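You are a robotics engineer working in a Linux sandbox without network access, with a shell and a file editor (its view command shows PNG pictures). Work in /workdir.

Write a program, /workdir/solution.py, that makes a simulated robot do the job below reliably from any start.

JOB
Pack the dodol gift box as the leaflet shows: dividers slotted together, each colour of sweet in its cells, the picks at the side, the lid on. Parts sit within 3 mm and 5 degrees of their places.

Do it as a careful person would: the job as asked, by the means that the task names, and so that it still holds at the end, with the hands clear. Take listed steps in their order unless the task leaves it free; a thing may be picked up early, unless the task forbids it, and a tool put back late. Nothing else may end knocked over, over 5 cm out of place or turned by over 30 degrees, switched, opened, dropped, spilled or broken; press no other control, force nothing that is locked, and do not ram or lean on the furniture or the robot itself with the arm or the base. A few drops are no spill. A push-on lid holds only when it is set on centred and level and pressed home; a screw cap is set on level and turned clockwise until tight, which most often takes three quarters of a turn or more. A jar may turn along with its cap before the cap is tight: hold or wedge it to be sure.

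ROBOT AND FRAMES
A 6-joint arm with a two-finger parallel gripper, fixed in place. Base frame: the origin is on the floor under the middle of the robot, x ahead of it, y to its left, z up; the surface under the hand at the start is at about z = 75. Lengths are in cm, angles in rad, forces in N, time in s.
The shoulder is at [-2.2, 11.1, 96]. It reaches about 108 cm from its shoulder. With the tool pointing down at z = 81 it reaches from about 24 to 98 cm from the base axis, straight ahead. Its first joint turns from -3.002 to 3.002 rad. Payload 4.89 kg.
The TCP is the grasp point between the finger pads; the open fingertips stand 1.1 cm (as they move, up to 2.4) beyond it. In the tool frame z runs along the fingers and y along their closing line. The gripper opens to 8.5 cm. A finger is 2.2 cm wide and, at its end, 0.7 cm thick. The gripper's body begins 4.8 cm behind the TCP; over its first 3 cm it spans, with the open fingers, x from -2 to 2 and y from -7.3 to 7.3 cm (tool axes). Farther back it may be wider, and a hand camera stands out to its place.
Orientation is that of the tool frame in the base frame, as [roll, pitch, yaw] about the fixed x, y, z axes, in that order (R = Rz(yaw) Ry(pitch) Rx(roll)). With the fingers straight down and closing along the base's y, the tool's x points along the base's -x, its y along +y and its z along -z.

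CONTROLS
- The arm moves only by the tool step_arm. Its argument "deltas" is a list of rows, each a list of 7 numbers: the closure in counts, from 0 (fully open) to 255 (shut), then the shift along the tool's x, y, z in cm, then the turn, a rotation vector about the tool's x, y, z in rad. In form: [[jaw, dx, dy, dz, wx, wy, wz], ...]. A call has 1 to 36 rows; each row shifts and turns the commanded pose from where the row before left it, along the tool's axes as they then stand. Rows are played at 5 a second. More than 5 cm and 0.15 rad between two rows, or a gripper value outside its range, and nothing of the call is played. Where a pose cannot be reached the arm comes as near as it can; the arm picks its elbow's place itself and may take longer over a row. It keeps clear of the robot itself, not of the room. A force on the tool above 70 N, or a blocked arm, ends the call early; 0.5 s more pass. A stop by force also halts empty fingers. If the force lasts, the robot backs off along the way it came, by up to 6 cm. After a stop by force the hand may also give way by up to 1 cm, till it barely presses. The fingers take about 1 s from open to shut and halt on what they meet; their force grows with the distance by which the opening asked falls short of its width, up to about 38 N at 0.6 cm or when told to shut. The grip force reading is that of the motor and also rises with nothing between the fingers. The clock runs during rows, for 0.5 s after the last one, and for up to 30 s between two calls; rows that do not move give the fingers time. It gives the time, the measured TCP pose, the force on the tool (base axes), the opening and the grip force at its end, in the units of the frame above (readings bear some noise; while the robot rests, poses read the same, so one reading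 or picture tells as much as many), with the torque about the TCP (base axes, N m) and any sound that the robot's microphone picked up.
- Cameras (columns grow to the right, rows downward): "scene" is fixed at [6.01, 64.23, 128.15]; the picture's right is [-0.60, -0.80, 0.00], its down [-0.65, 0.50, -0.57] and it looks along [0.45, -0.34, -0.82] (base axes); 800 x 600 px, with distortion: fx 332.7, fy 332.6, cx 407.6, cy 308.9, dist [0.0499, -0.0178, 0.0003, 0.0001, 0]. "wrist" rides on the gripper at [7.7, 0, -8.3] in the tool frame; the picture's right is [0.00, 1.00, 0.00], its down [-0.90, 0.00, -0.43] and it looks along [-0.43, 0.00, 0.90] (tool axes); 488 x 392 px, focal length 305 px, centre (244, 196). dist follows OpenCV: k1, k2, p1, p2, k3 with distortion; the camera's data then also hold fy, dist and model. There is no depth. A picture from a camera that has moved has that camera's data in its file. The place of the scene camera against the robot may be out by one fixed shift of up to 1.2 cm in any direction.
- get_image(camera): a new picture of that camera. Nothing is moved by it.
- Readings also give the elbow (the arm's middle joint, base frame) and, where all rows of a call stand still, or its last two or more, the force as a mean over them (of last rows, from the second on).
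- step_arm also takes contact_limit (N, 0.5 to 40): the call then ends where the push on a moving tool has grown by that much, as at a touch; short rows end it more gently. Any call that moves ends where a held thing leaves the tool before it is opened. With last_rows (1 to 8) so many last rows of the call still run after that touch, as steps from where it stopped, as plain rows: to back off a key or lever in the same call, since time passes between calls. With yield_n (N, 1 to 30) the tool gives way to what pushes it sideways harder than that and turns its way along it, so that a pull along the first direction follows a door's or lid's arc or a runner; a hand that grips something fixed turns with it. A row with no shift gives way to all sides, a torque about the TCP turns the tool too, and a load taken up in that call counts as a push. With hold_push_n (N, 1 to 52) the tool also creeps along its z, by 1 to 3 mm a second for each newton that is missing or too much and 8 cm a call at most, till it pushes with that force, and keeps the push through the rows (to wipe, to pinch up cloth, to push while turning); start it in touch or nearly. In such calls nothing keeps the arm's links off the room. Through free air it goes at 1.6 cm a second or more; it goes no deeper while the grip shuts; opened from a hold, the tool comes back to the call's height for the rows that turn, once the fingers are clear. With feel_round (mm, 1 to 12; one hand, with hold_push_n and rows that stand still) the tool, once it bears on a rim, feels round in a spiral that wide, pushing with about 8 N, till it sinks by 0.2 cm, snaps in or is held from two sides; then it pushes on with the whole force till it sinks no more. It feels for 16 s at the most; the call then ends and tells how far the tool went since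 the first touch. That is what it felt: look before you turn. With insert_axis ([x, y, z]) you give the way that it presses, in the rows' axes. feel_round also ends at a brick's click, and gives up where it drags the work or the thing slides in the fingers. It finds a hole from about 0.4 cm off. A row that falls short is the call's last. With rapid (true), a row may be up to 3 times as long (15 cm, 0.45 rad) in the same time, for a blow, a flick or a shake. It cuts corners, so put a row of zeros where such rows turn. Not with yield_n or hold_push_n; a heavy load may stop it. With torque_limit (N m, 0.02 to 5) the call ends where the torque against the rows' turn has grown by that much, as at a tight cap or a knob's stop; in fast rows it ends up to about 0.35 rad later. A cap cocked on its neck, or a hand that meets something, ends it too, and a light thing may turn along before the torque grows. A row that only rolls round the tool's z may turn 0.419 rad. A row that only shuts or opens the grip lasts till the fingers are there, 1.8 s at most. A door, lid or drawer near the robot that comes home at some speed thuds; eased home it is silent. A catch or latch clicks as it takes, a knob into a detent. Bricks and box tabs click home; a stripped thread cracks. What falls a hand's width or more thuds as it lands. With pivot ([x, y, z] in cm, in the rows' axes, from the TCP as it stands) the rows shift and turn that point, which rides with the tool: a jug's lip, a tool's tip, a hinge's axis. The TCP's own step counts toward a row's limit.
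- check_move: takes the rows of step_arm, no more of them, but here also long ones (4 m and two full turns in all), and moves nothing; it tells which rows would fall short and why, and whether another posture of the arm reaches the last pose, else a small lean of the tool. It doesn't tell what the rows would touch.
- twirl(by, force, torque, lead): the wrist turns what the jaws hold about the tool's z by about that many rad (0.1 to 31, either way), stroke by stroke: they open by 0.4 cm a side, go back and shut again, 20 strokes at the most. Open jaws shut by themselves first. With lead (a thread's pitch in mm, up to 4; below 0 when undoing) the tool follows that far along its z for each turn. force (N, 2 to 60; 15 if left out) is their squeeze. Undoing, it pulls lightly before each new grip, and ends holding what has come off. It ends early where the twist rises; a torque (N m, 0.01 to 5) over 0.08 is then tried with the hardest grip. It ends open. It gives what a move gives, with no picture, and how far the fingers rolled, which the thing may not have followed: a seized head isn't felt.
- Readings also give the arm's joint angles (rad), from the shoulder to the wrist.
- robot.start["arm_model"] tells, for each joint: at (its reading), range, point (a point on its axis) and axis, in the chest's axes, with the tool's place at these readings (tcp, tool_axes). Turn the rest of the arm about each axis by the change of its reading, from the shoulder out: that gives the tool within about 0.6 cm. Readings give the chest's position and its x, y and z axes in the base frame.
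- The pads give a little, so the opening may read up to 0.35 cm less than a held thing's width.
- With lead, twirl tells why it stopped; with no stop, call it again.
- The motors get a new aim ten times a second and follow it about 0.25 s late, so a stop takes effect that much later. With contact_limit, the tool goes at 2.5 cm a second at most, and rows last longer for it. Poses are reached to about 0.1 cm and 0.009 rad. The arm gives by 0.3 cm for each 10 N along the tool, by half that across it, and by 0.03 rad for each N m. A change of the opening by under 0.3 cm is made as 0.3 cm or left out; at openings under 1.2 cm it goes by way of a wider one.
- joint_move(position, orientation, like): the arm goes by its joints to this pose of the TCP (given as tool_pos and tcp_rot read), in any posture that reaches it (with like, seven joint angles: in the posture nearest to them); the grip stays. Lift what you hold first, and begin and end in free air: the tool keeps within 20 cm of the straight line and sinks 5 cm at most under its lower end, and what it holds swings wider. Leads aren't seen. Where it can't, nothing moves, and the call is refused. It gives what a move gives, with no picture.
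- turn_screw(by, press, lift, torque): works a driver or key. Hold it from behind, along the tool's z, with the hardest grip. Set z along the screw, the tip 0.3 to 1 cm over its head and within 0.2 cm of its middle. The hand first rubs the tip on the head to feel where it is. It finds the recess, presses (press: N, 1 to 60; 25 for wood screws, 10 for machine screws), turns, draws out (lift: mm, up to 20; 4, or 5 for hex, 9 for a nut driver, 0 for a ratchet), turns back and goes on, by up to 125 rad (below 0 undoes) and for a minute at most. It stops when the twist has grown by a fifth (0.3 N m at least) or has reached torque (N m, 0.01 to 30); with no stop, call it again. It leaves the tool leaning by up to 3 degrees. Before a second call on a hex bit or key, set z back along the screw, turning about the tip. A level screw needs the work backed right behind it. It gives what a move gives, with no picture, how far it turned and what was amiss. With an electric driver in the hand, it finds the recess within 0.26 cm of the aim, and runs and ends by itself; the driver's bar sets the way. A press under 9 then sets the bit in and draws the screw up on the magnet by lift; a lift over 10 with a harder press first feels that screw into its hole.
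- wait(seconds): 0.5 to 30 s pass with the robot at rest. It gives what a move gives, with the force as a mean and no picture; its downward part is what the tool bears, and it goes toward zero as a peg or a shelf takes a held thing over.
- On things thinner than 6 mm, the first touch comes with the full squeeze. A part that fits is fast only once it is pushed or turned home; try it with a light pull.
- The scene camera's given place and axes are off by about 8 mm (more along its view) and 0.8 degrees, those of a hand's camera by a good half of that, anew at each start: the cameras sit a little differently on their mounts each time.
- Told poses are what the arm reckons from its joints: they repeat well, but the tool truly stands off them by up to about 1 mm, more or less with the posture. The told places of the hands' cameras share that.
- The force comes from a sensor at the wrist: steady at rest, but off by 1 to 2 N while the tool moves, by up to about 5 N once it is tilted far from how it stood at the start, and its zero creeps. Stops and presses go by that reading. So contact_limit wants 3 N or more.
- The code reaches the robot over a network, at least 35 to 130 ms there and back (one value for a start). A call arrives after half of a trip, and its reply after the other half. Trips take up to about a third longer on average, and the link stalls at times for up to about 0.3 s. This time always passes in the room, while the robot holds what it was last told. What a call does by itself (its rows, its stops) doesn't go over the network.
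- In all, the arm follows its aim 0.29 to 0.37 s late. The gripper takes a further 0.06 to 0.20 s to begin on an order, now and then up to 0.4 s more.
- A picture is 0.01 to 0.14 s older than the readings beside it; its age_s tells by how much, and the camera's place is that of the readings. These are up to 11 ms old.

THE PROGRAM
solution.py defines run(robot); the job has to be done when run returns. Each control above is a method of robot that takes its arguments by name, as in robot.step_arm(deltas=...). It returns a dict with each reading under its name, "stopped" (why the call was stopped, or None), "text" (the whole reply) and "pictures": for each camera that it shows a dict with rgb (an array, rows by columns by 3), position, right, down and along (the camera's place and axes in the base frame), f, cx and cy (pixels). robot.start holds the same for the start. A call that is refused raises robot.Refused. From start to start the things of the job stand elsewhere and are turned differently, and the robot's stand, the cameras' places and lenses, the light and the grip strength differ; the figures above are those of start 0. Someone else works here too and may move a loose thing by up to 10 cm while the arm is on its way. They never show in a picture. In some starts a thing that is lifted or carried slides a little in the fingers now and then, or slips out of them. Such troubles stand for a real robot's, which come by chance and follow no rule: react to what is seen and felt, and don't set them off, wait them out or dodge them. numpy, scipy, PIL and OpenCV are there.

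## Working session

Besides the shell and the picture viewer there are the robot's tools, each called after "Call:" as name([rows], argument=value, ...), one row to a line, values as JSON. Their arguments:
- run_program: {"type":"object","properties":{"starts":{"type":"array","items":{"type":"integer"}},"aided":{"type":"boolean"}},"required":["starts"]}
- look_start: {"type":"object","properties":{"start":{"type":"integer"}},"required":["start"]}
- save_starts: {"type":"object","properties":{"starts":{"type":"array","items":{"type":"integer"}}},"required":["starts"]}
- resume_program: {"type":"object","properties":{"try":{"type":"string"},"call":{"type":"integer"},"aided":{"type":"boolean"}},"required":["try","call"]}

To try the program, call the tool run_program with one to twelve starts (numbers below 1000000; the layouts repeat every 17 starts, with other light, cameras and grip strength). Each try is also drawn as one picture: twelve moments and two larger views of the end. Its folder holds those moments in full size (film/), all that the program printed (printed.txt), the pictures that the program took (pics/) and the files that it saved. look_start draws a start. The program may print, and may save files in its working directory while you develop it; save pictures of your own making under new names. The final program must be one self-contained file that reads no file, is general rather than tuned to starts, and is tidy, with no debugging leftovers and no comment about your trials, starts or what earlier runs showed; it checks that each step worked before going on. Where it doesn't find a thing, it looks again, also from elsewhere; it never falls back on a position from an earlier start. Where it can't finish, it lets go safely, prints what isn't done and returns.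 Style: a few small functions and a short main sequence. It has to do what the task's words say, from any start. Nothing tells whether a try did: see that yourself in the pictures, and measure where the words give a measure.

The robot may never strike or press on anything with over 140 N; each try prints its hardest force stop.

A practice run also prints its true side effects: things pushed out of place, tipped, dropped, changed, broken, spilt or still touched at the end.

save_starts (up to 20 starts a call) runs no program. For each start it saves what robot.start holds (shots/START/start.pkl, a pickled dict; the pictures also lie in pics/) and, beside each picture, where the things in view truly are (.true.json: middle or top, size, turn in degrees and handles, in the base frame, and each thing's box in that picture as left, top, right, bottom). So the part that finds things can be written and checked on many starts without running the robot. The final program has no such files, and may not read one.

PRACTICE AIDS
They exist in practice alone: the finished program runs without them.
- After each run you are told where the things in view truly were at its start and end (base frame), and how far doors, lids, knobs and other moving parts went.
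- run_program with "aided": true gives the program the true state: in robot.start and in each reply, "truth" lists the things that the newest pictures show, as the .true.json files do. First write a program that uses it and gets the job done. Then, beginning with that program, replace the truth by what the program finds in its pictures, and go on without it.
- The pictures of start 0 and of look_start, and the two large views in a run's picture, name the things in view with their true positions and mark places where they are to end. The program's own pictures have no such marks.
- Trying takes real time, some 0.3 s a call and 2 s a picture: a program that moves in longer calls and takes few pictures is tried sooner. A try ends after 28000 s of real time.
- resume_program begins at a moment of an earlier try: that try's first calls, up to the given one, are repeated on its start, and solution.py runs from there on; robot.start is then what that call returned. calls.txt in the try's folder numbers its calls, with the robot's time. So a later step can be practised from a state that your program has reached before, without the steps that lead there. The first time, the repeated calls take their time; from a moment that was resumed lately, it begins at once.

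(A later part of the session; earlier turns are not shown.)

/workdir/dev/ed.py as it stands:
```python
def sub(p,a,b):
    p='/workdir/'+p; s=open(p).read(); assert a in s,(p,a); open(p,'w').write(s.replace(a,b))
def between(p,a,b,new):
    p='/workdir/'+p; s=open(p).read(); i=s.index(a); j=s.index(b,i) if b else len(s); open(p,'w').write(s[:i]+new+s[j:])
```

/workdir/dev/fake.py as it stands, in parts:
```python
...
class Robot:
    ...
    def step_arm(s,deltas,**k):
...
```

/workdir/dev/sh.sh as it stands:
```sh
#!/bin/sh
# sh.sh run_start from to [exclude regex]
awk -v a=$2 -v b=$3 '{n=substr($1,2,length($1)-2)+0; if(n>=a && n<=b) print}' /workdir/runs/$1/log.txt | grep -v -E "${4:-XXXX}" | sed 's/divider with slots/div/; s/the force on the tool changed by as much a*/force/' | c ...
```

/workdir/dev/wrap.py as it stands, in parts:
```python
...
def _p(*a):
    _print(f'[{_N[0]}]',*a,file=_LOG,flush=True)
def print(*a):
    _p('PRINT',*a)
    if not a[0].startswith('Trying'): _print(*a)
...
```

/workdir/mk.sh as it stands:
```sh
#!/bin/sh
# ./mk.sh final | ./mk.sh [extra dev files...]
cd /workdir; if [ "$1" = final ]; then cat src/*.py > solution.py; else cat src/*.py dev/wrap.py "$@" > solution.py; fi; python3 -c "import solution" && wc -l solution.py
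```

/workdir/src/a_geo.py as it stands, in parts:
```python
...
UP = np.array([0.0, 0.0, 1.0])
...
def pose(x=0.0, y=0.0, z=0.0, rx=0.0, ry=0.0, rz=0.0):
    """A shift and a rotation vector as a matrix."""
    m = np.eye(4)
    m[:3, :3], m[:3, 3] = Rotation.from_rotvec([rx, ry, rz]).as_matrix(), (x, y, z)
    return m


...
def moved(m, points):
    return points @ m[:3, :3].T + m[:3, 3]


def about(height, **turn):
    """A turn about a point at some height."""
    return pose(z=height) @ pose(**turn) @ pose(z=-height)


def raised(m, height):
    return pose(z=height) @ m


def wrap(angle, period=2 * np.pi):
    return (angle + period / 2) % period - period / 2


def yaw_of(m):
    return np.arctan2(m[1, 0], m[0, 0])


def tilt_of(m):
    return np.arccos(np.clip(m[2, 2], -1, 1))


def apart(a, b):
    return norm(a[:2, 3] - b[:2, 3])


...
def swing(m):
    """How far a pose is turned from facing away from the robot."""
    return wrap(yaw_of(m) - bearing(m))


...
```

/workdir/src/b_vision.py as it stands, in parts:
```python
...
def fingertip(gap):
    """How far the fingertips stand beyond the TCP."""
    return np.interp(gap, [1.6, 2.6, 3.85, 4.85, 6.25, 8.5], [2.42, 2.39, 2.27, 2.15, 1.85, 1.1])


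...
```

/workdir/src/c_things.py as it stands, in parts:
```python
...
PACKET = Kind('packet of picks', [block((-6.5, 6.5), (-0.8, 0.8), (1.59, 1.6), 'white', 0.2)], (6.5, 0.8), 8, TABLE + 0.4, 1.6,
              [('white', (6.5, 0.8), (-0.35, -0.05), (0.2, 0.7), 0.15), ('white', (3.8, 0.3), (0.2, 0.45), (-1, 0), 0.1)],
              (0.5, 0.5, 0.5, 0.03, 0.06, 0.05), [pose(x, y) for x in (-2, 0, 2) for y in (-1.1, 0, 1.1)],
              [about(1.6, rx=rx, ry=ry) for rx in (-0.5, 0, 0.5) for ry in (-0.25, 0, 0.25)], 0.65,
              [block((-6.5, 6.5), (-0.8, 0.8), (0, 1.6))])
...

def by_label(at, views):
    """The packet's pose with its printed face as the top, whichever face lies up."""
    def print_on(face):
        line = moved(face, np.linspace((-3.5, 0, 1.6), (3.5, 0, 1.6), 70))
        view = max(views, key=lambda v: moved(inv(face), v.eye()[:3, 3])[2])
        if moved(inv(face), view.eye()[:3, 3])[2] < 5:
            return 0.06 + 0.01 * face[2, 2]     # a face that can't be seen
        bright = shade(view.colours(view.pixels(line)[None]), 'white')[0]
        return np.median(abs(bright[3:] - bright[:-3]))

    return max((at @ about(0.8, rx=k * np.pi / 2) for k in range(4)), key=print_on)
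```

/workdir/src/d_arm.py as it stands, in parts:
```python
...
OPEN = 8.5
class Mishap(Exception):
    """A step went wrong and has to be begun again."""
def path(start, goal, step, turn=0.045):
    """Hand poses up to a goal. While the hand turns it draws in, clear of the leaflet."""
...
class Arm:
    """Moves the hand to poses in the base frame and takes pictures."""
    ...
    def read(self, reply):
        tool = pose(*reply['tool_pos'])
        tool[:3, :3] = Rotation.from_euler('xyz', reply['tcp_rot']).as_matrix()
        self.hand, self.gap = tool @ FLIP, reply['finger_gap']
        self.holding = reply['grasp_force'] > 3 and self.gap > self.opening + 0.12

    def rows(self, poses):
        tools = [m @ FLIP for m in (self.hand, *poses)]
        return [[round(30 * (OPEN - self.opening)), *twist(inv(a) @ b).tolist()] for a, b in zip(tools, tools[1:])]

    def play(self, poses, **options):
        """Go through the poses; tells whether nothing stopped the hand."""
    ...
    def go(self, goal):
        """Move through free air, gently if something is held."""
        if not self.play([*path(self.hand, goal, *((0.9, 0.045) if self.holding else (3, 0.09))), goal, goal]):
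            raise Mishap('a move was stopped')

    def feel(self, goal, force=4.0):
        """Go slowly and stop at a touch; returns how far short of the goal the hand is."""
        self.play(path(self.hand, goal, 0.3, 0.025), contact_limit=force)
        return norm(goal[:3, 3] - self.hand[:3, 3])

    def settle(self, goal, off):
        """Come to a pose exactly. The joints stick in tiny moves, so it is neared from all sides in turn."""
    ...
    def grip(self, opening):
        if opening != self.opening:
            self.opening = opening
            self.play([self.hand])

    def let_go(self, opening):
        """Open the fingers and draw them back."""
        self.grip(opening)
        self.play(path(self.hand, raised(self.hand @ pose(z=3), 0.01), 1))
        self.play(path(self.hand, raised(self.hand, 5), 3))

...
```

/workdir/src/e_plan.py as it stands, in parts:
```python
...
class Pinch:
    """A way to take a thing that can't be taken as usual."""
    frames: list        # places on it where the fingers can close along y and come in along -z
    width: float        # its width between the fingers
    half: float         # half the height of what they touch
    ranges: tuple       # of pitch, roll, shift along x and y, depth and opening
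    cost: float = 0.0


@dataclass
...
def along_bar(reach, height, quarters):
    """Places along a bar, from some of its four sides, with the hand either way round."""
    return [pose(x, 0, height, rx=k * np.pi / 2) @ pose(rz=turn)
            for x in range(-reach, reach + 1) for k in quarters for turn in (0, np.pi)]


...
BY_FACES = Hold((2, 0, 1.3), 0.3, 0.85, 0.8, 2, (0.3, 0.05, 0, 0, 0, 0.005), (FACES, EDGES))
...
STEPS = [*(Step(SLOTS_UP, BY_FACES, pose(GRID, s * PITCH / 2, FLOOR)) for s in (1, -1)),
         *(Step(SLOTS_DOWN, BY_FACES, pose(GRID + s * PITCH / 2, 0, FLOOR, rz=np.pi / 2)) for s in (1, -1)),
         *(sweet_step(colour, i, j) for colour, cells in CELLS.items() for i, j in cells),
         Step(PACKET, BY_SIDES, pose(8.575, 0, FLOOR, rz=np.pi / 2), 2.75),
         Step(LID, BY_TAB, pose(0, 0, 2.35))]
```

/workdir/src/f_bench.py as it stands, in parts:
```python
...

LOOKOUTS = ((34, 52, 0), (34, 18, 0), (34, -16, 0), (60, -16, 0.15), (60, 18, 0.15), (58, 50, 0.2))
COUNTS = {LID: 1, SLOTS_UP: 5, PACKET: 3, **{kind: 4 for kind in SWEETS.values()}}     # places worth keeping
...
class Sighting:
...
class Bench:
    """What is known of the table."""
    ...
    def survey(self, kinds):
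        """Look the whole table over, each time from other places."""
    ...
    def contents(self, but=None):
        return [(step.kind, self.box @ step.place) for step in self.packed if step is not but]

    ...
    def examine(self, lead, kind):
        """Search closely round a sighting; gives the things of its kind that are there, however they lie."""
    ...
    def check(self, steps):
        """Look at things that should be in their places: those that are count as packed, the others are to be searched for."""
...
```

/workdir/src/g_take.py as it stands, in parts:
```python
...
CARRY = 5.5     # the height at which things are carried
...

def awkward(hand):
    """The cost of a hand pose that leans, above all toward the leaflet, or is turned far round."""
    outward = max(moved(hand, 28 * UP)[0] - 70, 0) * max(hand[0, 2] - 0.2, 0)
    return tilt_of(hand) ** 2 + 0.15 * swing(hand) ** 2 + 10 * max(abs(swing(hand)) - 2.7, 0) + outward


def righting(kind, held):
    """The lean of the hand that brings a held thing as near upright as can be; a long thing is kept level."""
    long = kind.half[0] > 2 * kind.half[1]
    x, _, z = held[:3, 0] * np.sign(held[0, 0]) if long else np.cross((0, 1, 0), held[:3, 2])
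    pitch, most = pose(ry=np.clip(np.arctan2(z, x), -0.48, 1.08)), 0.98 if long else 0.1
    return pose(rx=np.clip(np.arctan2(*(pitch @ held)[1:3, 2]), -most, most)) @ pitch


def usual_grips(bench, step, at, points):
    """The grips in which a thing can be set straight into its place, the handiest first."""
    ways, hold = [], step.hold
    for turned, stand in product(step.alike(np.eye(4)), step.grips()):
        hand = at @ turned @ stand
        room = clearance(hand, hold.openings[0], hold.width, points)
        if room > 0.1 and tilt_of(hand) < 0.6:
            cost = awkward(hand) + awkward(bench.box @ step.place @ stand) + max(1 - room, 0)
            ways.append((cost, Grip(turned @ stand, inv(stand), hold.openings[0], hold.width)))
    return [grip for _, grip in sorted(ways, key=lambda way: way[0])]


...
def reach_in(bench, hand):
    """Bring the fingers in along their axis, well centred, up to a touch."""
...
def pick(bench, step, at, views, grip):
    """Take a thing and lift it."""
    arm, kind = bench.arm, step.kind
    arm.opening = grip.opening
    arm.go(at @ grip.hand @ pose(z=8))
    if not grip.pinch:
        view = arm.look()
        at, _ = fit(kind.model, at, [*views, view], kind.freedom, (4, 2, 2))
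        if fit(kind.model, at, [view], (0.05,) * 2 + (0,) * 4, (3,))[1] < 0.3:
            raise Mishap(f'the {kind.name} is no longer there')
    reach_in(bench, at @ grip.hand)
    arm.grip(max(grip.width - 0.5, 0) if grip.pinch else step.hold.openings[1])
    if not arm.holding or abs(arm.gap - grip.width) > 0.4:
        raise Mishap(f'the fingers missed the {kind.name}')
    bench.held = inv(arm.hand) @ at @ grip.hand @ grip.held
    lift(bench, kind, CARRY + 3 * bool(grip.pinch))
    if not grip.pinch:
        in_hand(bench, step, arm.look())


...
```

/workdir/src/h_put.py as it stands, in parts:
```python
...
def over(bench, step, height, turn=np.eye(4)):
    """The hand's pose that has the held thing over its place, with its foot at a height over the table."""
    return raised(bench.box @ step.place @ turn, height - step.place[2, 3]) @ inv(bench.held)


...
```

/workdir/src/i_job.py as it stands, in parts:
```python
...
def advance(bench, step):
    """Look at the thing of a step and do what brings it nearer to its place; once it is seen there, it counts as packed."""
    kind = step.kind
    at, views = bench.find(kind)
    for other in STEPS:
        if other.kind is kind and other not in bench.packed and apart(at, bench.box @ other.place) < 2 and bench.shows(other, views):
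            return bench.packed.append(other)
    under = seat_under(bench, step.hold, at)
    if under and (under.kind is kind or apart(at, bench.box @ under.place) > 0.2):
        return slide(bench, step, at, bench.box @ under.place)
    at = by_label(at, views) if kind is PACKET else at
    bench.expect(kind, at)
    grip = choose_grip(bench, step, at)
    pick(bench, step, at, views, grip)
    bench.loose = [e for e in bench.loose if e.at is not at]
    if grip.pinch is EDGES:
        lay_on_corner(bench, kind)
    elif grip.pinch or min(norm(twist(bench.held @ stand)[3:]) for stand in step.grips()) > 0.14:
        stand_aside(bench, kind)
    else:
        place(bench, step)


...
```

View /workdir/v.png

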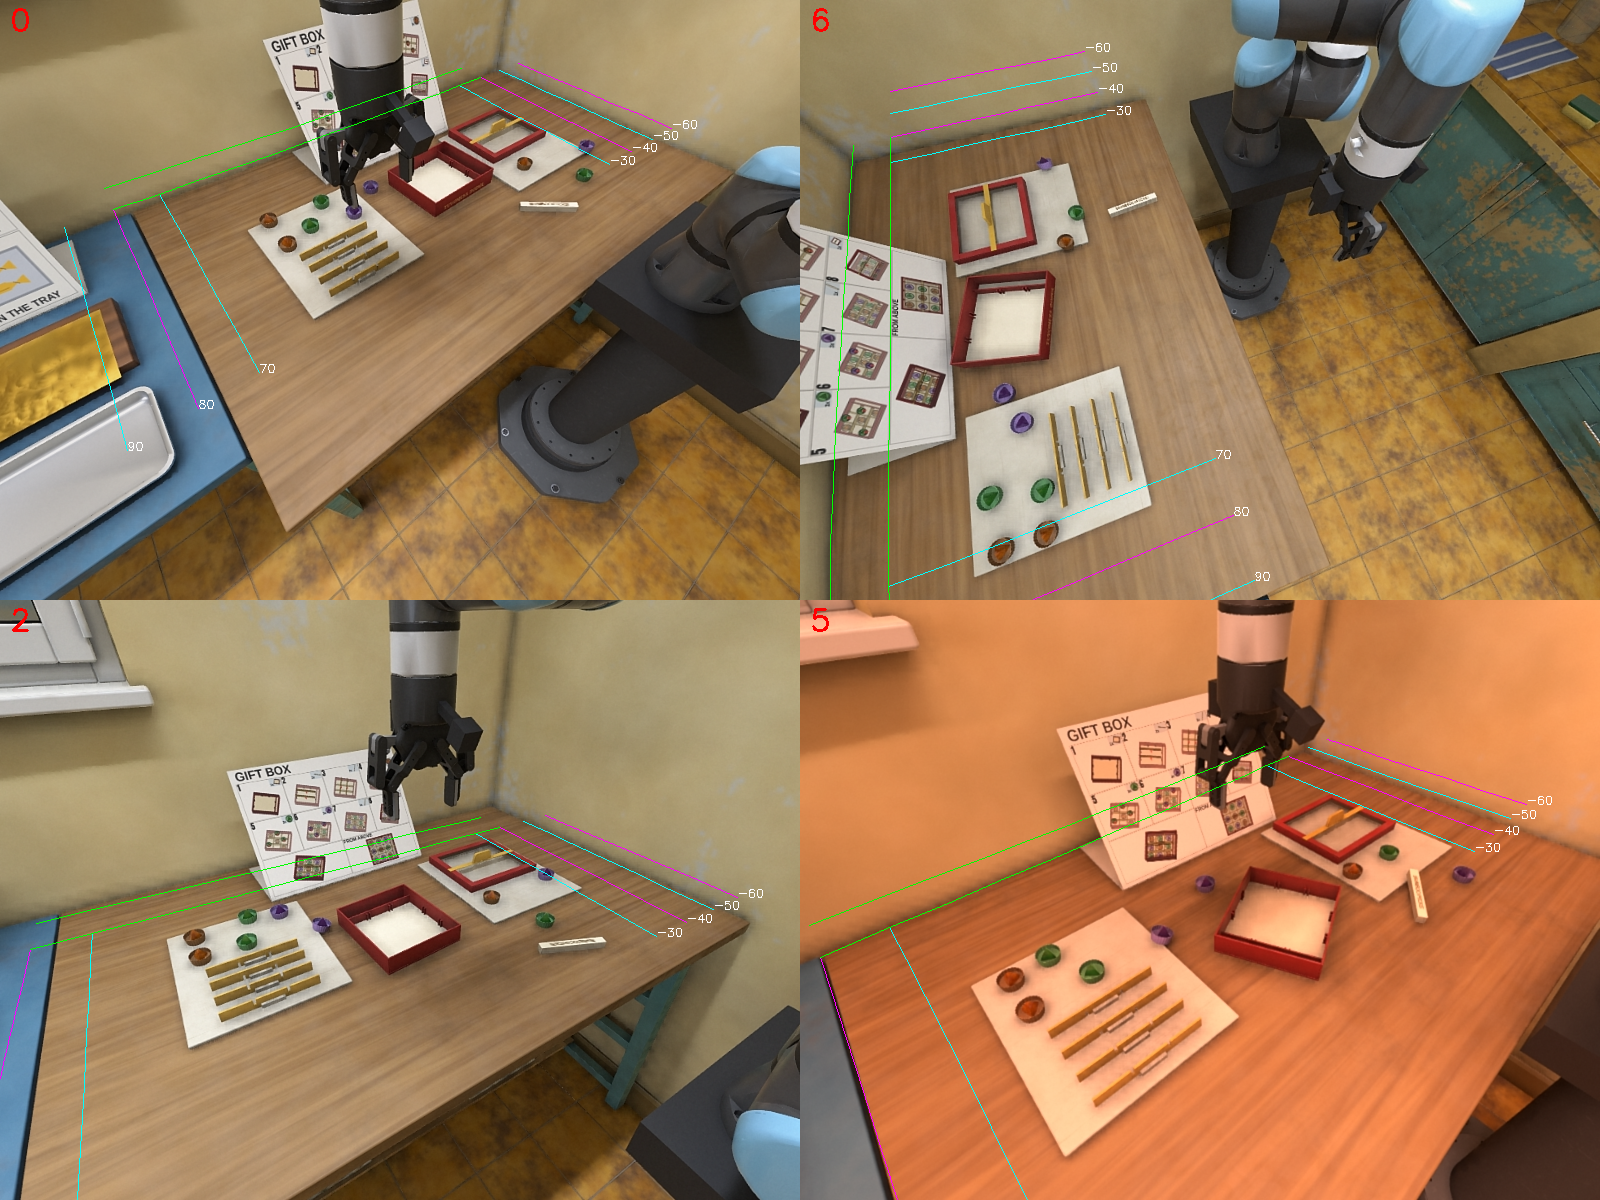

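```bash
cd /workdir; for d in runs/018_*; do grep -A7 "choose_grip EDGES" $d/log.txt | grep "choose_grip\|grip \|STOP\|feel\|MISHAP\|pick" | cut -c1-170 | sed "s/^/${d#runs/} /"; done | head -50
```

```text
018_start1 [214] choose_grip EDGES hand 36.9,42.0,2.3 y48 t2 open 3.38 held (0.00 -1.00 -2.12 | -90.0 0.1 0.1) room 9.00
018_start1 [218]   STOP stopped in row 10: the force on the tool changed by as much  t 517.9 [36.9, 42.1, 77.41] F [0.3, 1.1, 0.3] T [-0.14, 0.04, -0.01] gap 3.31
018_start1 [219]   STOP stopped in row 1: the force on the tool passed its limit at  t 519.0 [36.81, 42.16, 77.65] F [-1.0, 0.2, 5.8] T [-0.17, 0.05, 0.0] gap 1.94
018_start1 [219] grip 1.50 gap 1.94 0.2N
018_start1 [219] MISHAP in pick the fingers missed the divider
018_start1 [233] choose_grip EDGES hand 36.4,41.0,2.4 y48 t7 open 3.40 held (1.00 -1.00 -2.16 | -90.0 -0.0 -0.0) room 8.81
018_start1 [237]   STOP stopped in row 10: the force on the tool changed by as much  t 549.5 [36.41, 40.99, 77.58] F [0.6, 1.1, 0.5] T [-0.15, 0.1, -0.01] gap 3.38
018_start1 [238] grip 1.50 gap 1.48 0.1N
018_start1 [238] MISHAP in pick the fingers missed the divider
018_start1 [270] choose_grip EDGES hand 37.5,41.4,2.4 y48 t5 open 3.36 held (0.00 -1.00 -2.16 | -90.0 0.2 0.2) room 7.85
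018_start1 [275] grip 1.50 gap 1.3 5.0N
018_start1 [275] MISHAP in pick the fingers missed the divider
018_start1 [276]   STOP stopped in row 3: the held thing left the tool; the commande t 619.1 [37.65, 41.28, 79.54] F [0.3, 0.8, -0.6] T [-0.11, 0.05, 0.0] gap 1.48
018_start1 [288] choose_grip EDGES hand 37.0,41.8,2.4 y49 t8 open 3.39 held (0.00 -1.00 -2.16 | -90.0 -0.0 -0.0) room 8.74
018_start1 [292]   STOP stopped in row 10: the force on the tool changed by as much  t 647.4 [37.06, 41.75, 77.61] F [0.4, 0.5, 1.3] T [0.0, 0.05, -0.01] gap 3.46
018_start1 [293] grip 1.50 gap 1.55 0.0N
018_start1 [293] MISHAP in pick the fingers missed the divider
018_start1 [345] choose_grip EDGES hand 37.3,41.5,2.4 y49 t11 open 3.31 held (-0.00 -1.00 -2.16 | -90.0 0.2 0.2) room 8.44
018_start1 [349]   STOP stopped in row 11: the force on the tool changed by as much  t 750.0 [37.3, 41.58, 77.7] F [0.8, 0.9, 0.7] T [-0.09, 0.1, -0.02] gap 3.28
018_start1 [349] feel short 0.28 z 2.70 F [0.8, 0.9, 0.7]
018_start1 [350] grip 1.50 gap 1.48 0.1N
018_start1 [350] MISHAP in pick the fingers missed the divider
018_start1 [401] choose_grip EDGES hand 37.1,40.4,2.4 y49 t9 open 3.40 held (1.00 -1.00 -2.16 | -90.0 0.1 0.1) room 7.93
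018_start1 [405]   STOP stopped in row 10: the force on the tool changed by as much  t 851.5 [37.11, 40.44, 77.67] F [0.3, 0.7, 0.3] T [-0.1, 0.03, -0.03] gap 3.46
018_start1 [405] feel short 0.25 z 2.67 F [0.3, 0.7, 0.3]
018_start1 [406] grip 1.50 gap 1.55 0.0N
018_start1 [406] MISHAP in pick the fingers missed the divider
018_start1 [439] choose_grip EDGES hand 38.2,40.8,2.4 y50 t0 open 3.40 held (-0.00 -1.00 -2.06 | -90.0 0.3 0.3) room 7.12
018_start1 [444] grip 1.50 gap 2.02 18.8N
018_start1 [445] pick held (-0.02 -0.95 -2.12 | -90.1 0.1 0.3)
018_start1 [450]   STOP stopped in row 11: the force on the tool changed by as much  t 940.0 [58.91, 13.89, 81.43] F [0.4, 0.9, 0.8] T [-0.13, 0.1, -0.01] gap 2.02
018_start1 [450] feel short 0.31 z 6.43 F [0.4, 0.9, 0.8]
018_start1 [454] PRINT Not done: divider, divider, brown sweet, brown sweet, brown sweet, green sweet, green sweet, green sweet, purple sweet, purple sweet, purple sweet, packet of 
018_start2 [281] choose_grip EDGES hand 41.4,9.1,2.4 y11 t9 open 3.40 held (-0.00 -1.00 -2.16 | -90.0 0.0 0.0) room 8.54
018_start2 [285]   STOP stopped in row 10: the force on the tool changed by as much  t 630.0 [41.42, 9.11, 77.62] F [-0.5, 2.1, 1.3] T [-0.26, -0.15, 0.0] gap 3.44
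018_start2 [286] grip 1.50 gap 1.52 0.1N
018_start2 [286] MISHAP in pick the fingers missed the divider
018_start2 [300] choose_grip EDGES hand 40.6,8.4,2.4 y11 t8 open 3.40 held (1.00 -1.00 -2.16 | -90.0 0.2 0.2) room 8.05
018_start2 [304]   STOP stopped in row 10: the force on the tool changed by as much  t 662.2 [40.57, 8.45, 77.57] F [-0.7, 1.9, 0.4] T [-0.28, -0.11, 0.01] gap 3.36
018_start2 [305] grip 1.50 gap 1.48 0.1N
018_start2 [305] MISHAP in pick the fingers missed the divider
018_start2 [318] choose_grip EDGES hand 41.6,8.0,2.4 y10 t3 open 3.40 held (-0.00 -1.00 -2.11 | -90.0 0.6 0.6) room 7.76
018_start2 [323] grip 1.50 gap 1.52 0.4N
018_start2 [323] MISHAP in pick the fingers missed the divider
018_start2 [337] choose_grip EDGES hand 41.7,7.8,2.4 y11 t10 open 3.40 held (0.00 -1.00 -2.16 | -90.0 0.1 0.1) room 7.42
018_start2 [341]   STOP stopped in row 11: the force on the tool changed by as much  t 725.6 [41.66, 7.84, 77.66] F [-0.9, 2.0, 0.9] T [-0.28, -0.16, 0.0] gap 3.4
018_start2 [341] feel short 0.26 z 2.66 F [-0.9, 2.0, 0.9]
018_start2 [342] grip 1.50 gap 1.48 0.0N
018_start2 [342] MISHAP in pick the fingers missed the divider
018_start2 [374] choose_grip EDGES hand 41.8,7.3,2.5 y10 t10 open 3.40 held (-0.00 -1.00 -2.16 | -90.0 0.3 0.3) room 7.07
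```

```bash
cd /workdir && cat > dev/x15.py <<'E'
def _run(robot):
    arm=Arm(robot); b=Bench(arm); arm.go(raised(arm.hand,10)); b.survey([]); s=STEPS[2]; at=pose(53.2,40.1,75.9,rz=1.5)
    for k,(op,up,sq) in enumerate(((2.7,.1,1.5),(2.7,.1,1.8),(2.7,0,1.5),(2.7,.05,1.7),(2.7,.15,1.7),(2.7,.2,1.7),(3.3,.18,1.5),(2.7,-.05,1.7),(2.7,.1,0))):
        found,V=b.examine(Sighting(s.kind,at),s.kind); at=min(found,key=lambda e:abs(e.at[2,2])).at; c=moved(at,UP); h=min((pose(*c,rz=yaw_of(at)+t) for t in(0,np.pi)),key=lambda m:abs(swing(m)))
        h=raised(h,fingertip(op)-.15); arm.opening=op; arm.go(raised(h,5)); n=raised(h,1.5); arm.settle(n,lambda m:norm((inv(n)@m)[:2,3])/.06)
        arm.feel(raised(h,-.5)); z0=arm.hand[2,3]; f0=robot.arm['force']; g=raised(h,z0+up-h[2,3])
        arm.play([raised(g,.4)]*2+[g]*2); z1=arm.hand[2,3]; arm.grip(sq); r1=(arm.gap,robot.arm['grasp_force'],robot.arm['force'][2])
        arm.play([*path(arm.hand,raised(g,2),.5)]); r2=(arm.gap,robot.arm['grasp_force'])
        arm.play([*path(arm.hand,raised(g,.1),.5)]); arm.let_go(2.9)
        _p('TRIAL edge',op,up,sq,f'touch {z0-75-fingertip(op):.2f}',f0,f'up {z1-z0:.2f}',r1,r2,'tilt',f'{np.degrees(tilt_of(at)):.0f}')
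E
./mk.sh dev/x15.py
```

```text
1320 solution.py
```

Call:
resume_program(try="023_start0", call=157, aided=true)

```text
start 0: the program ran to its end; ended at 673 s after 203 calls; force stops 0; side effects: none; picture: runs/024_start0/film.png
truly, at the start (base frame, cm): red gift box middle [61.3, 11.0, 77.0], turned -87.0 degrees; slotted card divider middle [46.5, 43.7, 76.8], turned -90.0 degrees; slotted card divider middle [50.5, 43.7, 76.8], turned -90.0 degrees; slotted card divider middle [54.5, 43.7, 76.8], turned -90.0 degrees; slotted card divider middle [58.5, 43.7, 76.8], turned -90.0 degrees; brown soursop sweet middle [73.6, 52.1, 77.3], turned -19.0 degrees; brown soursop sweet middle [64.0, 52.2, 77.3], turned 51.0 degrees; brown soursop sweet middle [51.7, -9.7, 77.3], turned -90.0 degrees; green pandan sweet middle [72.0, 39.4, 77.3], turned 148.0 degrees; green pandan sweet middle [66.1, 45.5, 77.3], turned -10.0 degrees; green pandan sweet middle [39.5, -18.3, 76.5], turned 147.0 degrees; purple yam sweet middle [70.2, 26.3, 76.5], turned -41.0 degrees; purple yam sweet middle [64.0, 35.2, 77.3], turned 145.0 degrees; purple yam sweet middle [46.5, -28.3, 77.3], turned 148.0 degrees; bamboo pick packet middle [37.3, -1.8, 75.8], turned -132.0 degrees; window lid middle [66.7, -15.0, 77.9], turned -90.0 degrees
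truly, at the end (base frame, cm): red gift box middle [61.1, 10.9, 77.0], turned -86.0 degrees; slotted card divider middle [63.8, 12.3, 76.4], turned -86.0 degrees; slotted card divider middle [58.1, 12.0, 76.4], turned -86.0 degrees; slotted card divider middle [52.3, 40.5, 75.9], turned -93.0 degrees; slotted card divider middle [58.4, 43.7, 76.8], turned -90.0 degrees; brown soursop sweet middle [73.5, 52.1, 77.3], turned -20.0 degrees; brown soursop sweet middle [63.9, 52.2, 77.3], turned 51.0 degrees; brown soursop sweet middle [51.7, -9.7, 77.3], turned -90.0 degrees; green pandan sweet middle [71.9, 39.4, 77.3], turned 148.0 degrees; green pandan sweet middle [66.0, 45.5, 77.3], turned -10.0 degrees; green pandan sweet middle [39.5, -18.3, 76.5], turned 147.0 degrees; purple yam sweet middle [70.2, 26.3, 76.5], turned -41.0 degrees; purple yam sweet middle [63.9, 35.2, 77.3], turned 145.0 degrees; purple yam sweet middle [46.5, -28.3, 77.3], turned 148.0 degrees; bamboo pick packet middle [37.3, -1.8, 75.8], turned -132.0 degrees; window lid middle [66.7, -15.0, 77.9], turned -90.0 degrees
```

```bash
cd /workdir && grep -h "TRIAL\|STOP\|Error" runs/024_start0/log.txt | cut -c1-200
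```

```text
[34]   STOP stopped in row 7: the force on the tool changed by as much a t 388.9 [52.24, 40.22, 78.16] F [0.3, 0.3, -0.7] T [-0.05, 0.03, -0.01] gap 2.69
[41] TRIAL edge 2.7 0.1 1.5 touch 0.78 [0.3, 0.3, -0.7] up 0.14 (1.47, 0.1, 4.2) (1.47, 0.0) tilt 88
[54]   STOP stopped in row 7: the force on the tool changed by as much a t 422.0 [52.19, 40.21, 78.16] F [0.0, 0.7, 0.2] T [-0.06, -0.06, 0.01] gap 2.69
[61] TRIAL edge 2.7 0.1 1.8 touch 0.78 [0.0, 0.7, 0.2] up 0.12 (1.79, 1.1, 4.2) (1.76, 0.0) tilt 87
[74]   STOP stopped in row 7: the force on the tool changed by as much a t 454.8 [52.19, 40.28, 78.14] F [0.8, 0.0, 0.2] T [-0.02, 0.12, 0.0] gap 2.75
[81] TRIAL edge 2.7 0 1.5 touch 0.76 [0.8, 0.0, 0.2] up 0.04 (1.98, 21.4, 2.2) (1.98, 22.3) tilt 87
[95]   STOP stopped in row 7: the force on the tool changed by as much a t 490.7 [52.27, 40.37, 78.16] F [-0.1, 0.5, 1.0] T [-0.06, 0.0, -0.01] gap 2.72
[102] TRIAL edge 2.7 0.05 1.7 touch 0.78 [-0.1, 0.5, 1.0] up 0.03 (1.98, 17.0, 0.3) (1.98, 17.0) tilt 88
[116]   STOP stopped in row 7: the force on the tool changed by as much a t 525.6 [52.19, 40.37, 78.16] F [0.0, -0.2, 0.0] T [0.01, 0.03, -0.01] gap 2.72
[123] TRIAL edge 2.7 0.15 1.7 touch 0.78 [0.0, -0.2, 0.0] up 0.15 (1.73, 0.1, 3.8) (1.73, 0.1) tilt 87
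[136]   STOP stopped in row 7: the force on the tool changed by as much a t 558.8 [52.16, 40.4, 78.16] F [1.4, 0.4, -0.4] T [-0.05, 0.2, 0.0] gap 2.69
[143] TRIAL edge 2.7 0.2 1.7 touch 0.78 [1.4, 0.4, -0.4] up 0.18 (1.66, 0.1, 2.4) (1.66, 0.1) tilt 88
[156]   STOP stopped in row 7: the force on the tool changed by as much a t 592.4 [52.14, 40.32, 78.09] F [1.3, 0.0, -0.2] T [0.0, 0.19, 0.0] gap 3.33
[163] TRIAL edge 3.3 0.18 1.5 touch 0.77 [1.3, 0.0, -0.2] up 0.21 (1.54, 0.1, 3.2) (1.54, 0.1) tilt 87
[176]   STOP stopped in row 7: the force on the tool changed by as much a t 630.2 [52.09, 40.36, 78.16] F [0.4, 0.3, -0.5] T [-0.04, 0.08, -0.01] gap 2.69
[183] TRIAL edge 2.7 -0.05 1.7 touch 0.78 [0.4, 0.3, -0.5] up 0.01 (1.98, 17.2, 1.0) (1.98, 17.2) tilt 87
[196]   STOP stopped in row 7: the force on the tool changed by as much a t 663.4 [52.19, 40.3, 78.14] F [1.2, 0.6, -1.2] T [-0.05, 0.14, -0.02] gap 2.72
[199]   STOP stopped in row 3: the held thing left the tool; the commande t 667.4 [52.11, 40.29, 79.43] F [0.9, 0.7, -1.6] T [-0.09, 0.15, -0.01] gap 0.0
[203] TRIAL edge 2.7 0.1 0 touch 0.76 [1.2, 0.6, -1.2] up 0.12 (0.0, 27.0, 3.9) (0.0, 27.7) tilt 89
```

```bash
cd /workdir; PYTHONPATH=dev python3 - <<'E'
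from ed import *
sub('src/e_plan.py',"""    width: float        # its width between the fingers
    half: float         # half the height of what they touch
    ranges: tuple       # of pitch, roll, shift along x and y, depth and opening
    cost: float = 0.0
""","""    width: float        # its width between the fingers
    closed: float       # the opening that holds it
    half: float         # half the height of what they touch
    ranges: tuple       # of pitch, roll, shift along x and y, depth and opening
    cost: float = 0.0
""")
between('src/e_plan.py',"FACES = ","ON_CUP","""FACES = Pinch(along_bar(6, 1, (0, 2)), 0.3, 0, 1, ((-0.3, 0.3), (-0.75, 0.75), (0, 0), (0, 0), (0.6, 1.2), (1.3, 3.8)))
EDGES = Pinch(along_bar(6, 1, (1, 3)), 2, 1.7, 0.15, ((0, 0), (0, 0), (0, 0), (-0.2, 0.2), (0.3, 0.3), (2.4, 2.75)), 2)
SIDES = Pinch(along_bar(4, 0.8, range(4)), 1.6, 1.25, 0.8, ((-0.3, 0.3), (-0.4, 0.4), (0, 0), (-0.3, 0.3), (0.3, 1), (2, 3.2)))
CUP = Pinch([pose(z=0.8, rz=k * np.pi / 24) for k in range(48)], 3.6, 3.1, 0.8,
            ((-np.pi, np.pi), (-0.3, 0.3), (-0.6, 0.6), (-0.5, 0.5), (0.2, 1.2), (3.9, 5.2)))
""")
sub('src/g_take.py',"arm.grip(max(grip.width - 0.5, 0) if grip.pinch else step.hold.openings[1])","arm.grip(grip.pinch.closed if grip.pinch else step.hold.openings[1])")
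sub('src/g_take.py',"    reach_in(bench, at @ grip.hand)\n","""    reach_in(bench, at @ grip.hand)
    if grip.pinch is EDGES:     # so thin an edge is caught only by fingertips that touch the ground
        arm.feel(arm.hand @ pose(z=-0.7))
""")
between('src/g_take.py',"def awkward","def righting",'''def awkward(hand):
    """The cost of a hand pose that is turned far round or leans, above all toward the leaflet or the wall on the right."""
    x, y, _ = moved(hand, 28 * UP)
    outward = max(x - 70, 0) * max(hand[0, 2] - 0.2, 0) + 10 * max(-10 - y, 0) * max(-hand[1, 2] - 0.06, 0)
    return tilt_of(hand) ** 2 + 0.15 * swing(hand) ** 2 + 10 * max(abs(swing(hand)) - 2.7, 0) + outward


''')
sub('src/g_take.py',"if room > 0.1 and tilt_of(hand) < 0.6:","if room > 0.1 and tilt_of(hand) < 0.6 and awkward(hand) < 3:")
sub('src/f_bench.py',"((34, 52, 0), (34, 18, 0), (34, -16, 0), (60, -16, 0.15), (60, 18, 0.15), (58, 50, 0.2))","((34, 52, 0), (34, 19, 0), (34, -13, 0), (60, -12, 0.15), (60, 19, 0.15), (58, 50, 0.2))")
sub('src/c_things.py',"def by_label",'''def flattened(at):
    """A divider that seems to lie nearly flat lies quite flat."""
    roll = wrap(np.arctan2(at[2, 1], at[2, 2]) - np.pi / 2, np.pi)
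    return at @ about(1, rx=-roll) if abs(roll) < 0.2 else at


def by_label''')
sub('src/i_job.py',"    at = by_label(at, views) if kind is PACKET else at\n","    at = by_label(at, views) if kind is PACKET else flattened(at) if step.hold is BY_FACES else at\n")
E
cat > dev/x16.py <<'E'
_survey=Bench.survey
def _survey2(s,kinds):
    first=s.box is None
    if first: s.arm.go(raised(s.arm.hand,max(90-s.arm.hand[2,3],0)))
    _survey(s,kinds)
    if first:
        loose=list(s.loose); s.margin=.9; s.check(STEPS[:4]); s.check(STEPS[4:14]); s.loose=[e for e in loose if not any(k.name==e.kind.name and apart(m,e.at)<2 for k,m in s.contents())]; _p('PACKED',[STEPS.index(x) for x in s.packed])
Bench.survey=_survey2
E
cat > dev/stop4.py <<'E'
del STEPS[4:]
E
sed -i 's/s.check(STEPS\[4:14\]);/STEPS[4:] and s.check(STEPS[4:14]);/' dev/x16.py; ./mk.sh dev/x16.py dev/stop4.py
```

```text
1328 solution.py
```

Call:
resume_program(try="023_start0", call=157, aided=true)

```text
start 0: the program ran to its end; ended at 726 s after 201 calls; force stops 0; side effects: none; picture: runs/025_start0/film.png
truly, at the start (base frame, cm): red gift box middle [61.3, 11.0, 77.0], turned -87.0 degrees; slotted card divider middle [46.5, 43.7, 76.8], turned -90.0 degrees; slotted card divider middle [50.5, 43.7, 76.8], turned -90.0 degrees; slotted card divider middle [54.5, 43.7, 76.8], turned -90.0 degrees; slotted card divider middle [58.5, 43.7, 76.8], turned -90.0 degrees; brown soursop sweet middle [73.6, 52.1, 77.3], turned -19.0 degrees; brown soursop sweet middle [64.0, 52.2, 77.3], turned 51.0 degrees; brown soursop sweet middle [51.7, -9.7, 77.3], turned -90.0 degrees; green pandan sweet middle [72.0, 39.4, 77.3], turned 148.0 degrees; green pandan sweet middle [66.1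, 45.5, 77.3], turned -10.0 degrees; green pandan sweet middle [39.5, -18.3, 76.5], turned 147.0 degrees; purple yam sweet middle [70.2, 26.3, 76.5], turned -41.0 degrees; purple yam sweet middle [64.0, 35.2, 77.3], turned 145.0 degrees; purple yam sweet middle [46.5, -28.3, 77.3], turned 148.0 degrees; bamboo pick packet middle [37.3, -1.8, 75.8], turned -132.0 degrees; window lid middle [66.7, -15.0, 77.9], turned -90.0 degrees
truly, at the end (base frame, cm): red gift box middle [61.1, 10.8, 77.0], turned -86.0 degrees; slotted card divider middle [63.8, 12.2, 76.4], turned -86.0 degrees; slotted card divider middle [58.1, 11.9, 76.4], turned -86.0 degrees; slotted card divider middle [61.1, 9.2, 76.4], turned -176.0 degrees; slotted card divider middle [60.9, 14.9, 76.4], turned -176.0 degrees; brown soursop sweet middle [73.6, 52.1, 77.3], turned -19.0 degrees; brown soursop sweet middle [64.0, 52.2, 77.3], turned 51.0 degrees; brown soursop sweet middle [51.7, -9.7, 77.3], turned -90.0 degrees; green pandan sweet middle [72.0, 39.4, 77.3], turned 148.0 degrees; green pandan sweet middle [66.1, 45.5, 77.3], turned -10.0 degrees; green pandan sweet middle [39.5, -18.3, 76.5], turned 147.0 degrees; purple yam sweet middle [70.2, 26.3, 76.5], turned -41.0 degrees; purple yam sweet middle [64.0, 35.2, 77.3], turned 145.0 degrees; purple yam sweet middle [46.5, -28.3, 77.3], turned 148.0 degrees; bamboo pick packet middle [37.3, -1.8, 75.8], turned -132.0 degrees; window lid middle [66.7, -15.0, 77.9], turned -90.0 degrees
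The box is packed.
```

```bash
cd /workdir && sh dev/sh.sh 025_start0 40 210 "fit " | cut -c1-190
```

```text
[40] choose_grip EDGES hand 52.2,40.2,3.2 y86 t0 open 2.75 held (0.00 -1.00 -2.26 | -90.0 0.0 0.0) room 2.98
[45]   STOP stopped in row 3: force t 415.8 [52.2, 40.21, 78.15] F [-0.2, 0.4, 0.0] T [-0.07, -0.01, -0.01] gap 2.75
[45] feel short 0.65 z 3.15 F [-0.2, 0.4, 0.0]
[46] grip 1.70 gap 1.98 17.9N
[47]   STOP stopped in row 11: the held thing left the tool; the command t 419.9 [52.14, 40.18, 85.88] F [0.8, 0.4, -0.7] T [-0.07, 0.13, -0.02] gap 1.63
[47] MISHAP in pick a move was stopped
[47] PRINT Trying again: a move was stopped.
[47] recover 
[49] work_on ======= #2 down t 422.6
[59] examine down lead 53.1,40.1,8.6 y86 t90 0.00 [53, 56, 59]: 52.6,40.1,0.8 y84 t59 0.95 <err 0.03 -0.08 -0.10 y-96 t119>; 58.9,43.8,0.0 y91 t8 0.72 <err 0.28 0.02 -0.76 y-90 t18
[60] choose_grip FACES hand 51.4,41.4,3.8 y80 t24 open 3.78 held (-0.91 0.00 -3.33 | 0.0 -4.8 0.0) room 2.41
[64]   STOP stopped in row 9: force t 449.7 [51.07, 41.44, 79.7] F [0.6, -0.7, -1.0] T [0.06, 0.05, 0.0] gap 3.84
[64] feel short 0.99 z 4.70 F [0.6, -0.7, -1.0]
[64] MISHAP in pick the fingers met something
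[64] PRINT Trying again: the fingers met something.
[64] recover 
[67] work_on ======= #2 down t 453.4
[77] examine down lead 52.6,40.1,0.8 y84 t59 0.00 [71, 74, 77]: 52.6,40.1,0.8 y84 t60 0.94 <err -0.03 -0.08 -0.07 y-96 t117>; 58.9,43.8,0.1 y91 t8 0.72 <err 0.27 0.03 -0.71 y-90 t1
[78] choose_grip FACES hand 51.2,39.3,3.8 y82 t24 open 3.52 held (1.03 0.00 -3.22 | 0.0 -1.7 0.0) room 0.81
[83] grip 0.00 gap 0.29 32.2N
[84] pick held (0.99 0.08 -3.30 | 0.3 -1.6 0.3)
[84] stand_aside 
[88]   STOP stopped in row 10: force t 497.8 [36.03, 22.76, 78.45] F [0.8, 0.6, 0.6] T [0.03, -0.03, -0.01] gap 0.29
[88] feel short 0.33 z 3.45 F [0.8, 0.6, 0.6]
[92] lay at 36.8,23.3,0.1 y32 t0
[92] work_on ======= #2 down t 503.0
[102] examine down lead 36.8,23.3,0.1 y32 t0 0.00 [96, 99, 102]: 36.8,23.2,0.0 y32 t0 0.84 <err -0.08 -0.11 -0.08 y-148 t180>
[103] choose_grip usual hand 36.2,22.8,3.3 y32 t0 open 2.00 held (0.80 0.00 -3.27 | 0.0 0.0 0.0) room 6.90
[109] grip 0.00 gap 0.29 32.9N
[111] pick held (0.96 -0.11 -3.26 | -0.3 0.3 0.4)
[111] place 
[122] rock_down z 4.23 F [0.3, 0.6, -1.1]
[123]   STOP stopped in row 3: force t 579.4 [60.24, 9.14, 78.63] F [1.1, 0.0, -0.3] T [-0.01, 0.15, 0.0] gap 0.29
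[136] error down #2 0.17 sure 0.83 (-0.04 0.03 -0.02 | -0.0 -0.1 0.0)<true -0.11 0.01 z76.4 turn -1 t180>
[136] work_on ======= #3 down t 594.5
[145] examine down lead 58.5,43.6,0.8 y90 t1 0.89 [139, 142, 145]: 58.5,43.6,0.8 y90 t1 0.89 <err -0.03 -0.11 0.01 y-90 t180>
[146] choose_grip usual hand 58.4,42.8,4.1 y90 t1 open 2.00 held (0.80 0.00 -3.27 | 0.0 0.0 0.0) room 3.38
[152] grip 0.00 gap 0.29 32.8N
[153]   STOP stopped in row 6: the held thing left the tool; the commande t 622.9 [58.48, 42.79, 83.29] F [0.6, -0.1, -0.3] T [0.01, 0.09, -0.03] gap 0.0
[153] MISHAP in pick a move was stopped
[153] PRINT Trying again: a move was stopped.
[153] recover 
[156] work_on ======= #3 down t 627.0
[166] examine down lead 58.5,43.6,4.9 y90 t1 0.00 [160, 163, 166]: 58.6,43.6,0.7 y90 t1 0.89 <err 0.04 -0.12 -0.05 y-90 t180>
[167] choose_grip usual hand 58.5,42.8,4.0 y90 t1 open 2.00 held (0.80 0.00 -3.27 | 0.0 0.0 0.0) room 3.36
[173] grip 0.00 gap 0.29 33.2N
[175] pick held (1.00 -0.13 -3.31 | -0.1 0.0 0.3)
[175] place 
[186] rock_down z 4.33 F [0.7, -0.2, -0.7]
[187]   STOP stopped in row 3: force t 704.5 [59.92, 14.83, 78.65] F [0.8, -0.9, 0.8] T [0.11, 0.13, -0.01] gap 0.29
[200] error down #3 0.28 sure 0.83 (0.07 -0.06 -0.02 | 0.0 -0.1 -0.0)<true 0.09 -0.00 z76.4 turn 0 t180>
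[200] PRINT The box is packed.
[201] real 381 cpu 49
```

```bash
cd /workdir && python3 dev/st.py '023_*'; cat > dev/sum.py <<'E'
# compact story of each run: only the rounds that were not plain
import sys,re,glob
for d in sorted(glob.glob('/workdir/runs/'+sys.argv[1])):
    rounds=[]; 
    for l in open(d+'/log.txt'):
        m=re.match(r'\[(\d+)\] +(\S+) ?(.*)',l)
        if not m: rounds[-1][2].append('TRACE '+l.strip()[-80:]); continue
        n,k,r=m.groups()
        if k=='work_on': rounds.append((r.split()[1],n,[]))
        elif not rounds: continue
        elif k=='MISHAP': rounds[-1][2].append('!'+re.sub(r'in (\w+) (the )?',r'\1:',r,1).replace('a move was stopped','stop'))
        elif k=='STOP' and 'changed by' not in r: rounds[-1][2].append('SLIP' if 'left the tool' in r else 'BLOCK' if 'blocked' in r else 'FORCE')
        elif k=='choose_grip' and not r.startswith('usual'): rounds[-1][2].append(r.split()[0]+'/'+r.split()[4])
        elif k in('stand_aside','lay_on_corner','slide','find_box','INJECT'): rounds[-1][2].append(k+(' '+r if k=='INJECT' else ''))
        elif k=='survey' and len(rounds)>1: rounds[-1][2].append(k)
        elif k=='LOW': rounds[-1][2].append('low'+r.split()[0])
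        elif k=='PRINT' and r.startswith('Not'): rounds[-1][2].append('NOT DONE')
    print(d.split('/')[-1],len(rounds),'rounds:',' | '.join(f'{s}[{n}] '+' '.join(e) for s,n,e in rounds if e))
E
python3 dev/sum.py '023_start[1259]'
```

```text
divider          n  22 rms xy 0.04 0.04 z 0.06 yaw 0.1 | meas-true yaw 0.4 | >.75: 0 max 0.33 | sure min 0.78 med 0.84
sweet low        n  32 rms xy 0.09 0.08 z 0.04 yaw 2.9 | meas-true yaw 0.7 | >.75: 6 max 1.75 | sure min 0.65 med 0.74
sweet corner     n  10 rms xy 0.07 0.06 z 0.04 yaw 3.0 | meas-true yaw 1.2 | >.75: 2 max 1.19 | sure min 0.69 med 0.73
slid             n  18 rms xy 0.03 0.06 z 0.05 yaw 0.4 | meas-true yaw 0.7 | >.75: 0 max 0.52 | sure min 0.69 med 0.76
packet           n   4 rms xy 0.09 0.16 z 0.03 yaw 0.5 | meas-true yaw 0.4 | >.75: 1 max 0.76 | sure min 0.83 med 0.96
lid              n   4 rms xy 0.06 0.09 z 0.03 yaw 0.1 | meas-true yaw 0.5 | >.75: 0 max 0.14 | sure min 0.87 med 0.88
again div        n  32 rms xy 0.02 0.04 z 0.05 yaw 0.1 | meas-true yaw 0.3 | >.75: 0 max 0.32 | sure min 0.84 med 0.94
again sweet      n  84 rms xy 0.06 0.07 z 0.05 yaw 1.9 | meas-true yaw 0.8 | >.75: 3 max 0.84 | sure min 0.61 med 0.72
again packet     n   6 rms xy 0.08 0.14 z 0.05 yaw 0.6 | meas-true yaw 0.4 | >.75: 0 max 0.74 | sure min 0.84 med 0.95
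023_start1 28 rounds: #0[20] SLIP !place:divider did not go in | #5[272] slide | #7[385] slide | #8[457] slide | #13[698] slide
023_start2 26 rounds: #5[226] SLIP !place:stop | #6[291] CUP/t10 stand_aside | #6[368] slide | #10[565] slide | #5[687] slide
023_start5 32 rounds: #4[237] slide | #5[262] !pick:fingers missed the brown sweet | #6[364] slide | #7[389] SLIP !place:stop | #7[448] slide | #9[548] slide | #12[652] SLIP !settle:stop | #12[675] slide | #13[747] slide
023_start9 23 rounds: #5[276] slide | #8[412] slide | #13[608] SLIP !place:stop/workdir/dev/sum.py:11: DeprecationWarning: 'count' is passed as positional argument
  elif k=='MISHAP': rounds[-1][2].append('!'+re.sub(r'in (\w+) (the )?',r'\1:',r,1).replace('a move was stopped','stop'))
```

```bash
cd /workdir && sed -i "s/r,1).replace/r,count=1).replace/" dev/sum.py; cat > dev/x17.py <<'E'
_place=place; _seen={}; _rng=np.random.default_rng()
def place(bench,step):
    arm=bench.arm; n=_seen[step]=_seen.get(step,0)+1
    if _rng.random()<(.55 if n==1 else .1):
        P=[*path(arm.hand,over(bench,step,CARRY),.9,.045)]; u=_rng.choice([0,_rng.random(),_rng.random(),_rng.uniform(.7,1),1]); k=min(int(u*len(P)),len(P)-1); k0=max(k-6,0)
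        arm.play(P[:k0]); P=(P+[P[-1]]*4)[k0:k+4]; rows=arm.rows(P)
        for r in rows[k-k0:]: r[0]=round(30*(OPEN-arm.gap-.45))
        arm.read(arm.robot.step_arm(deltas=rows)); arm.play([arm.hand]); arm.holding=False; _p('INJECT',f'{u:.2f}'); raise Mishap('a move was stopped')
    return _place(bench,step)
E
./mk.sh dev/x17.py
```

```text
1328 solution.py
```

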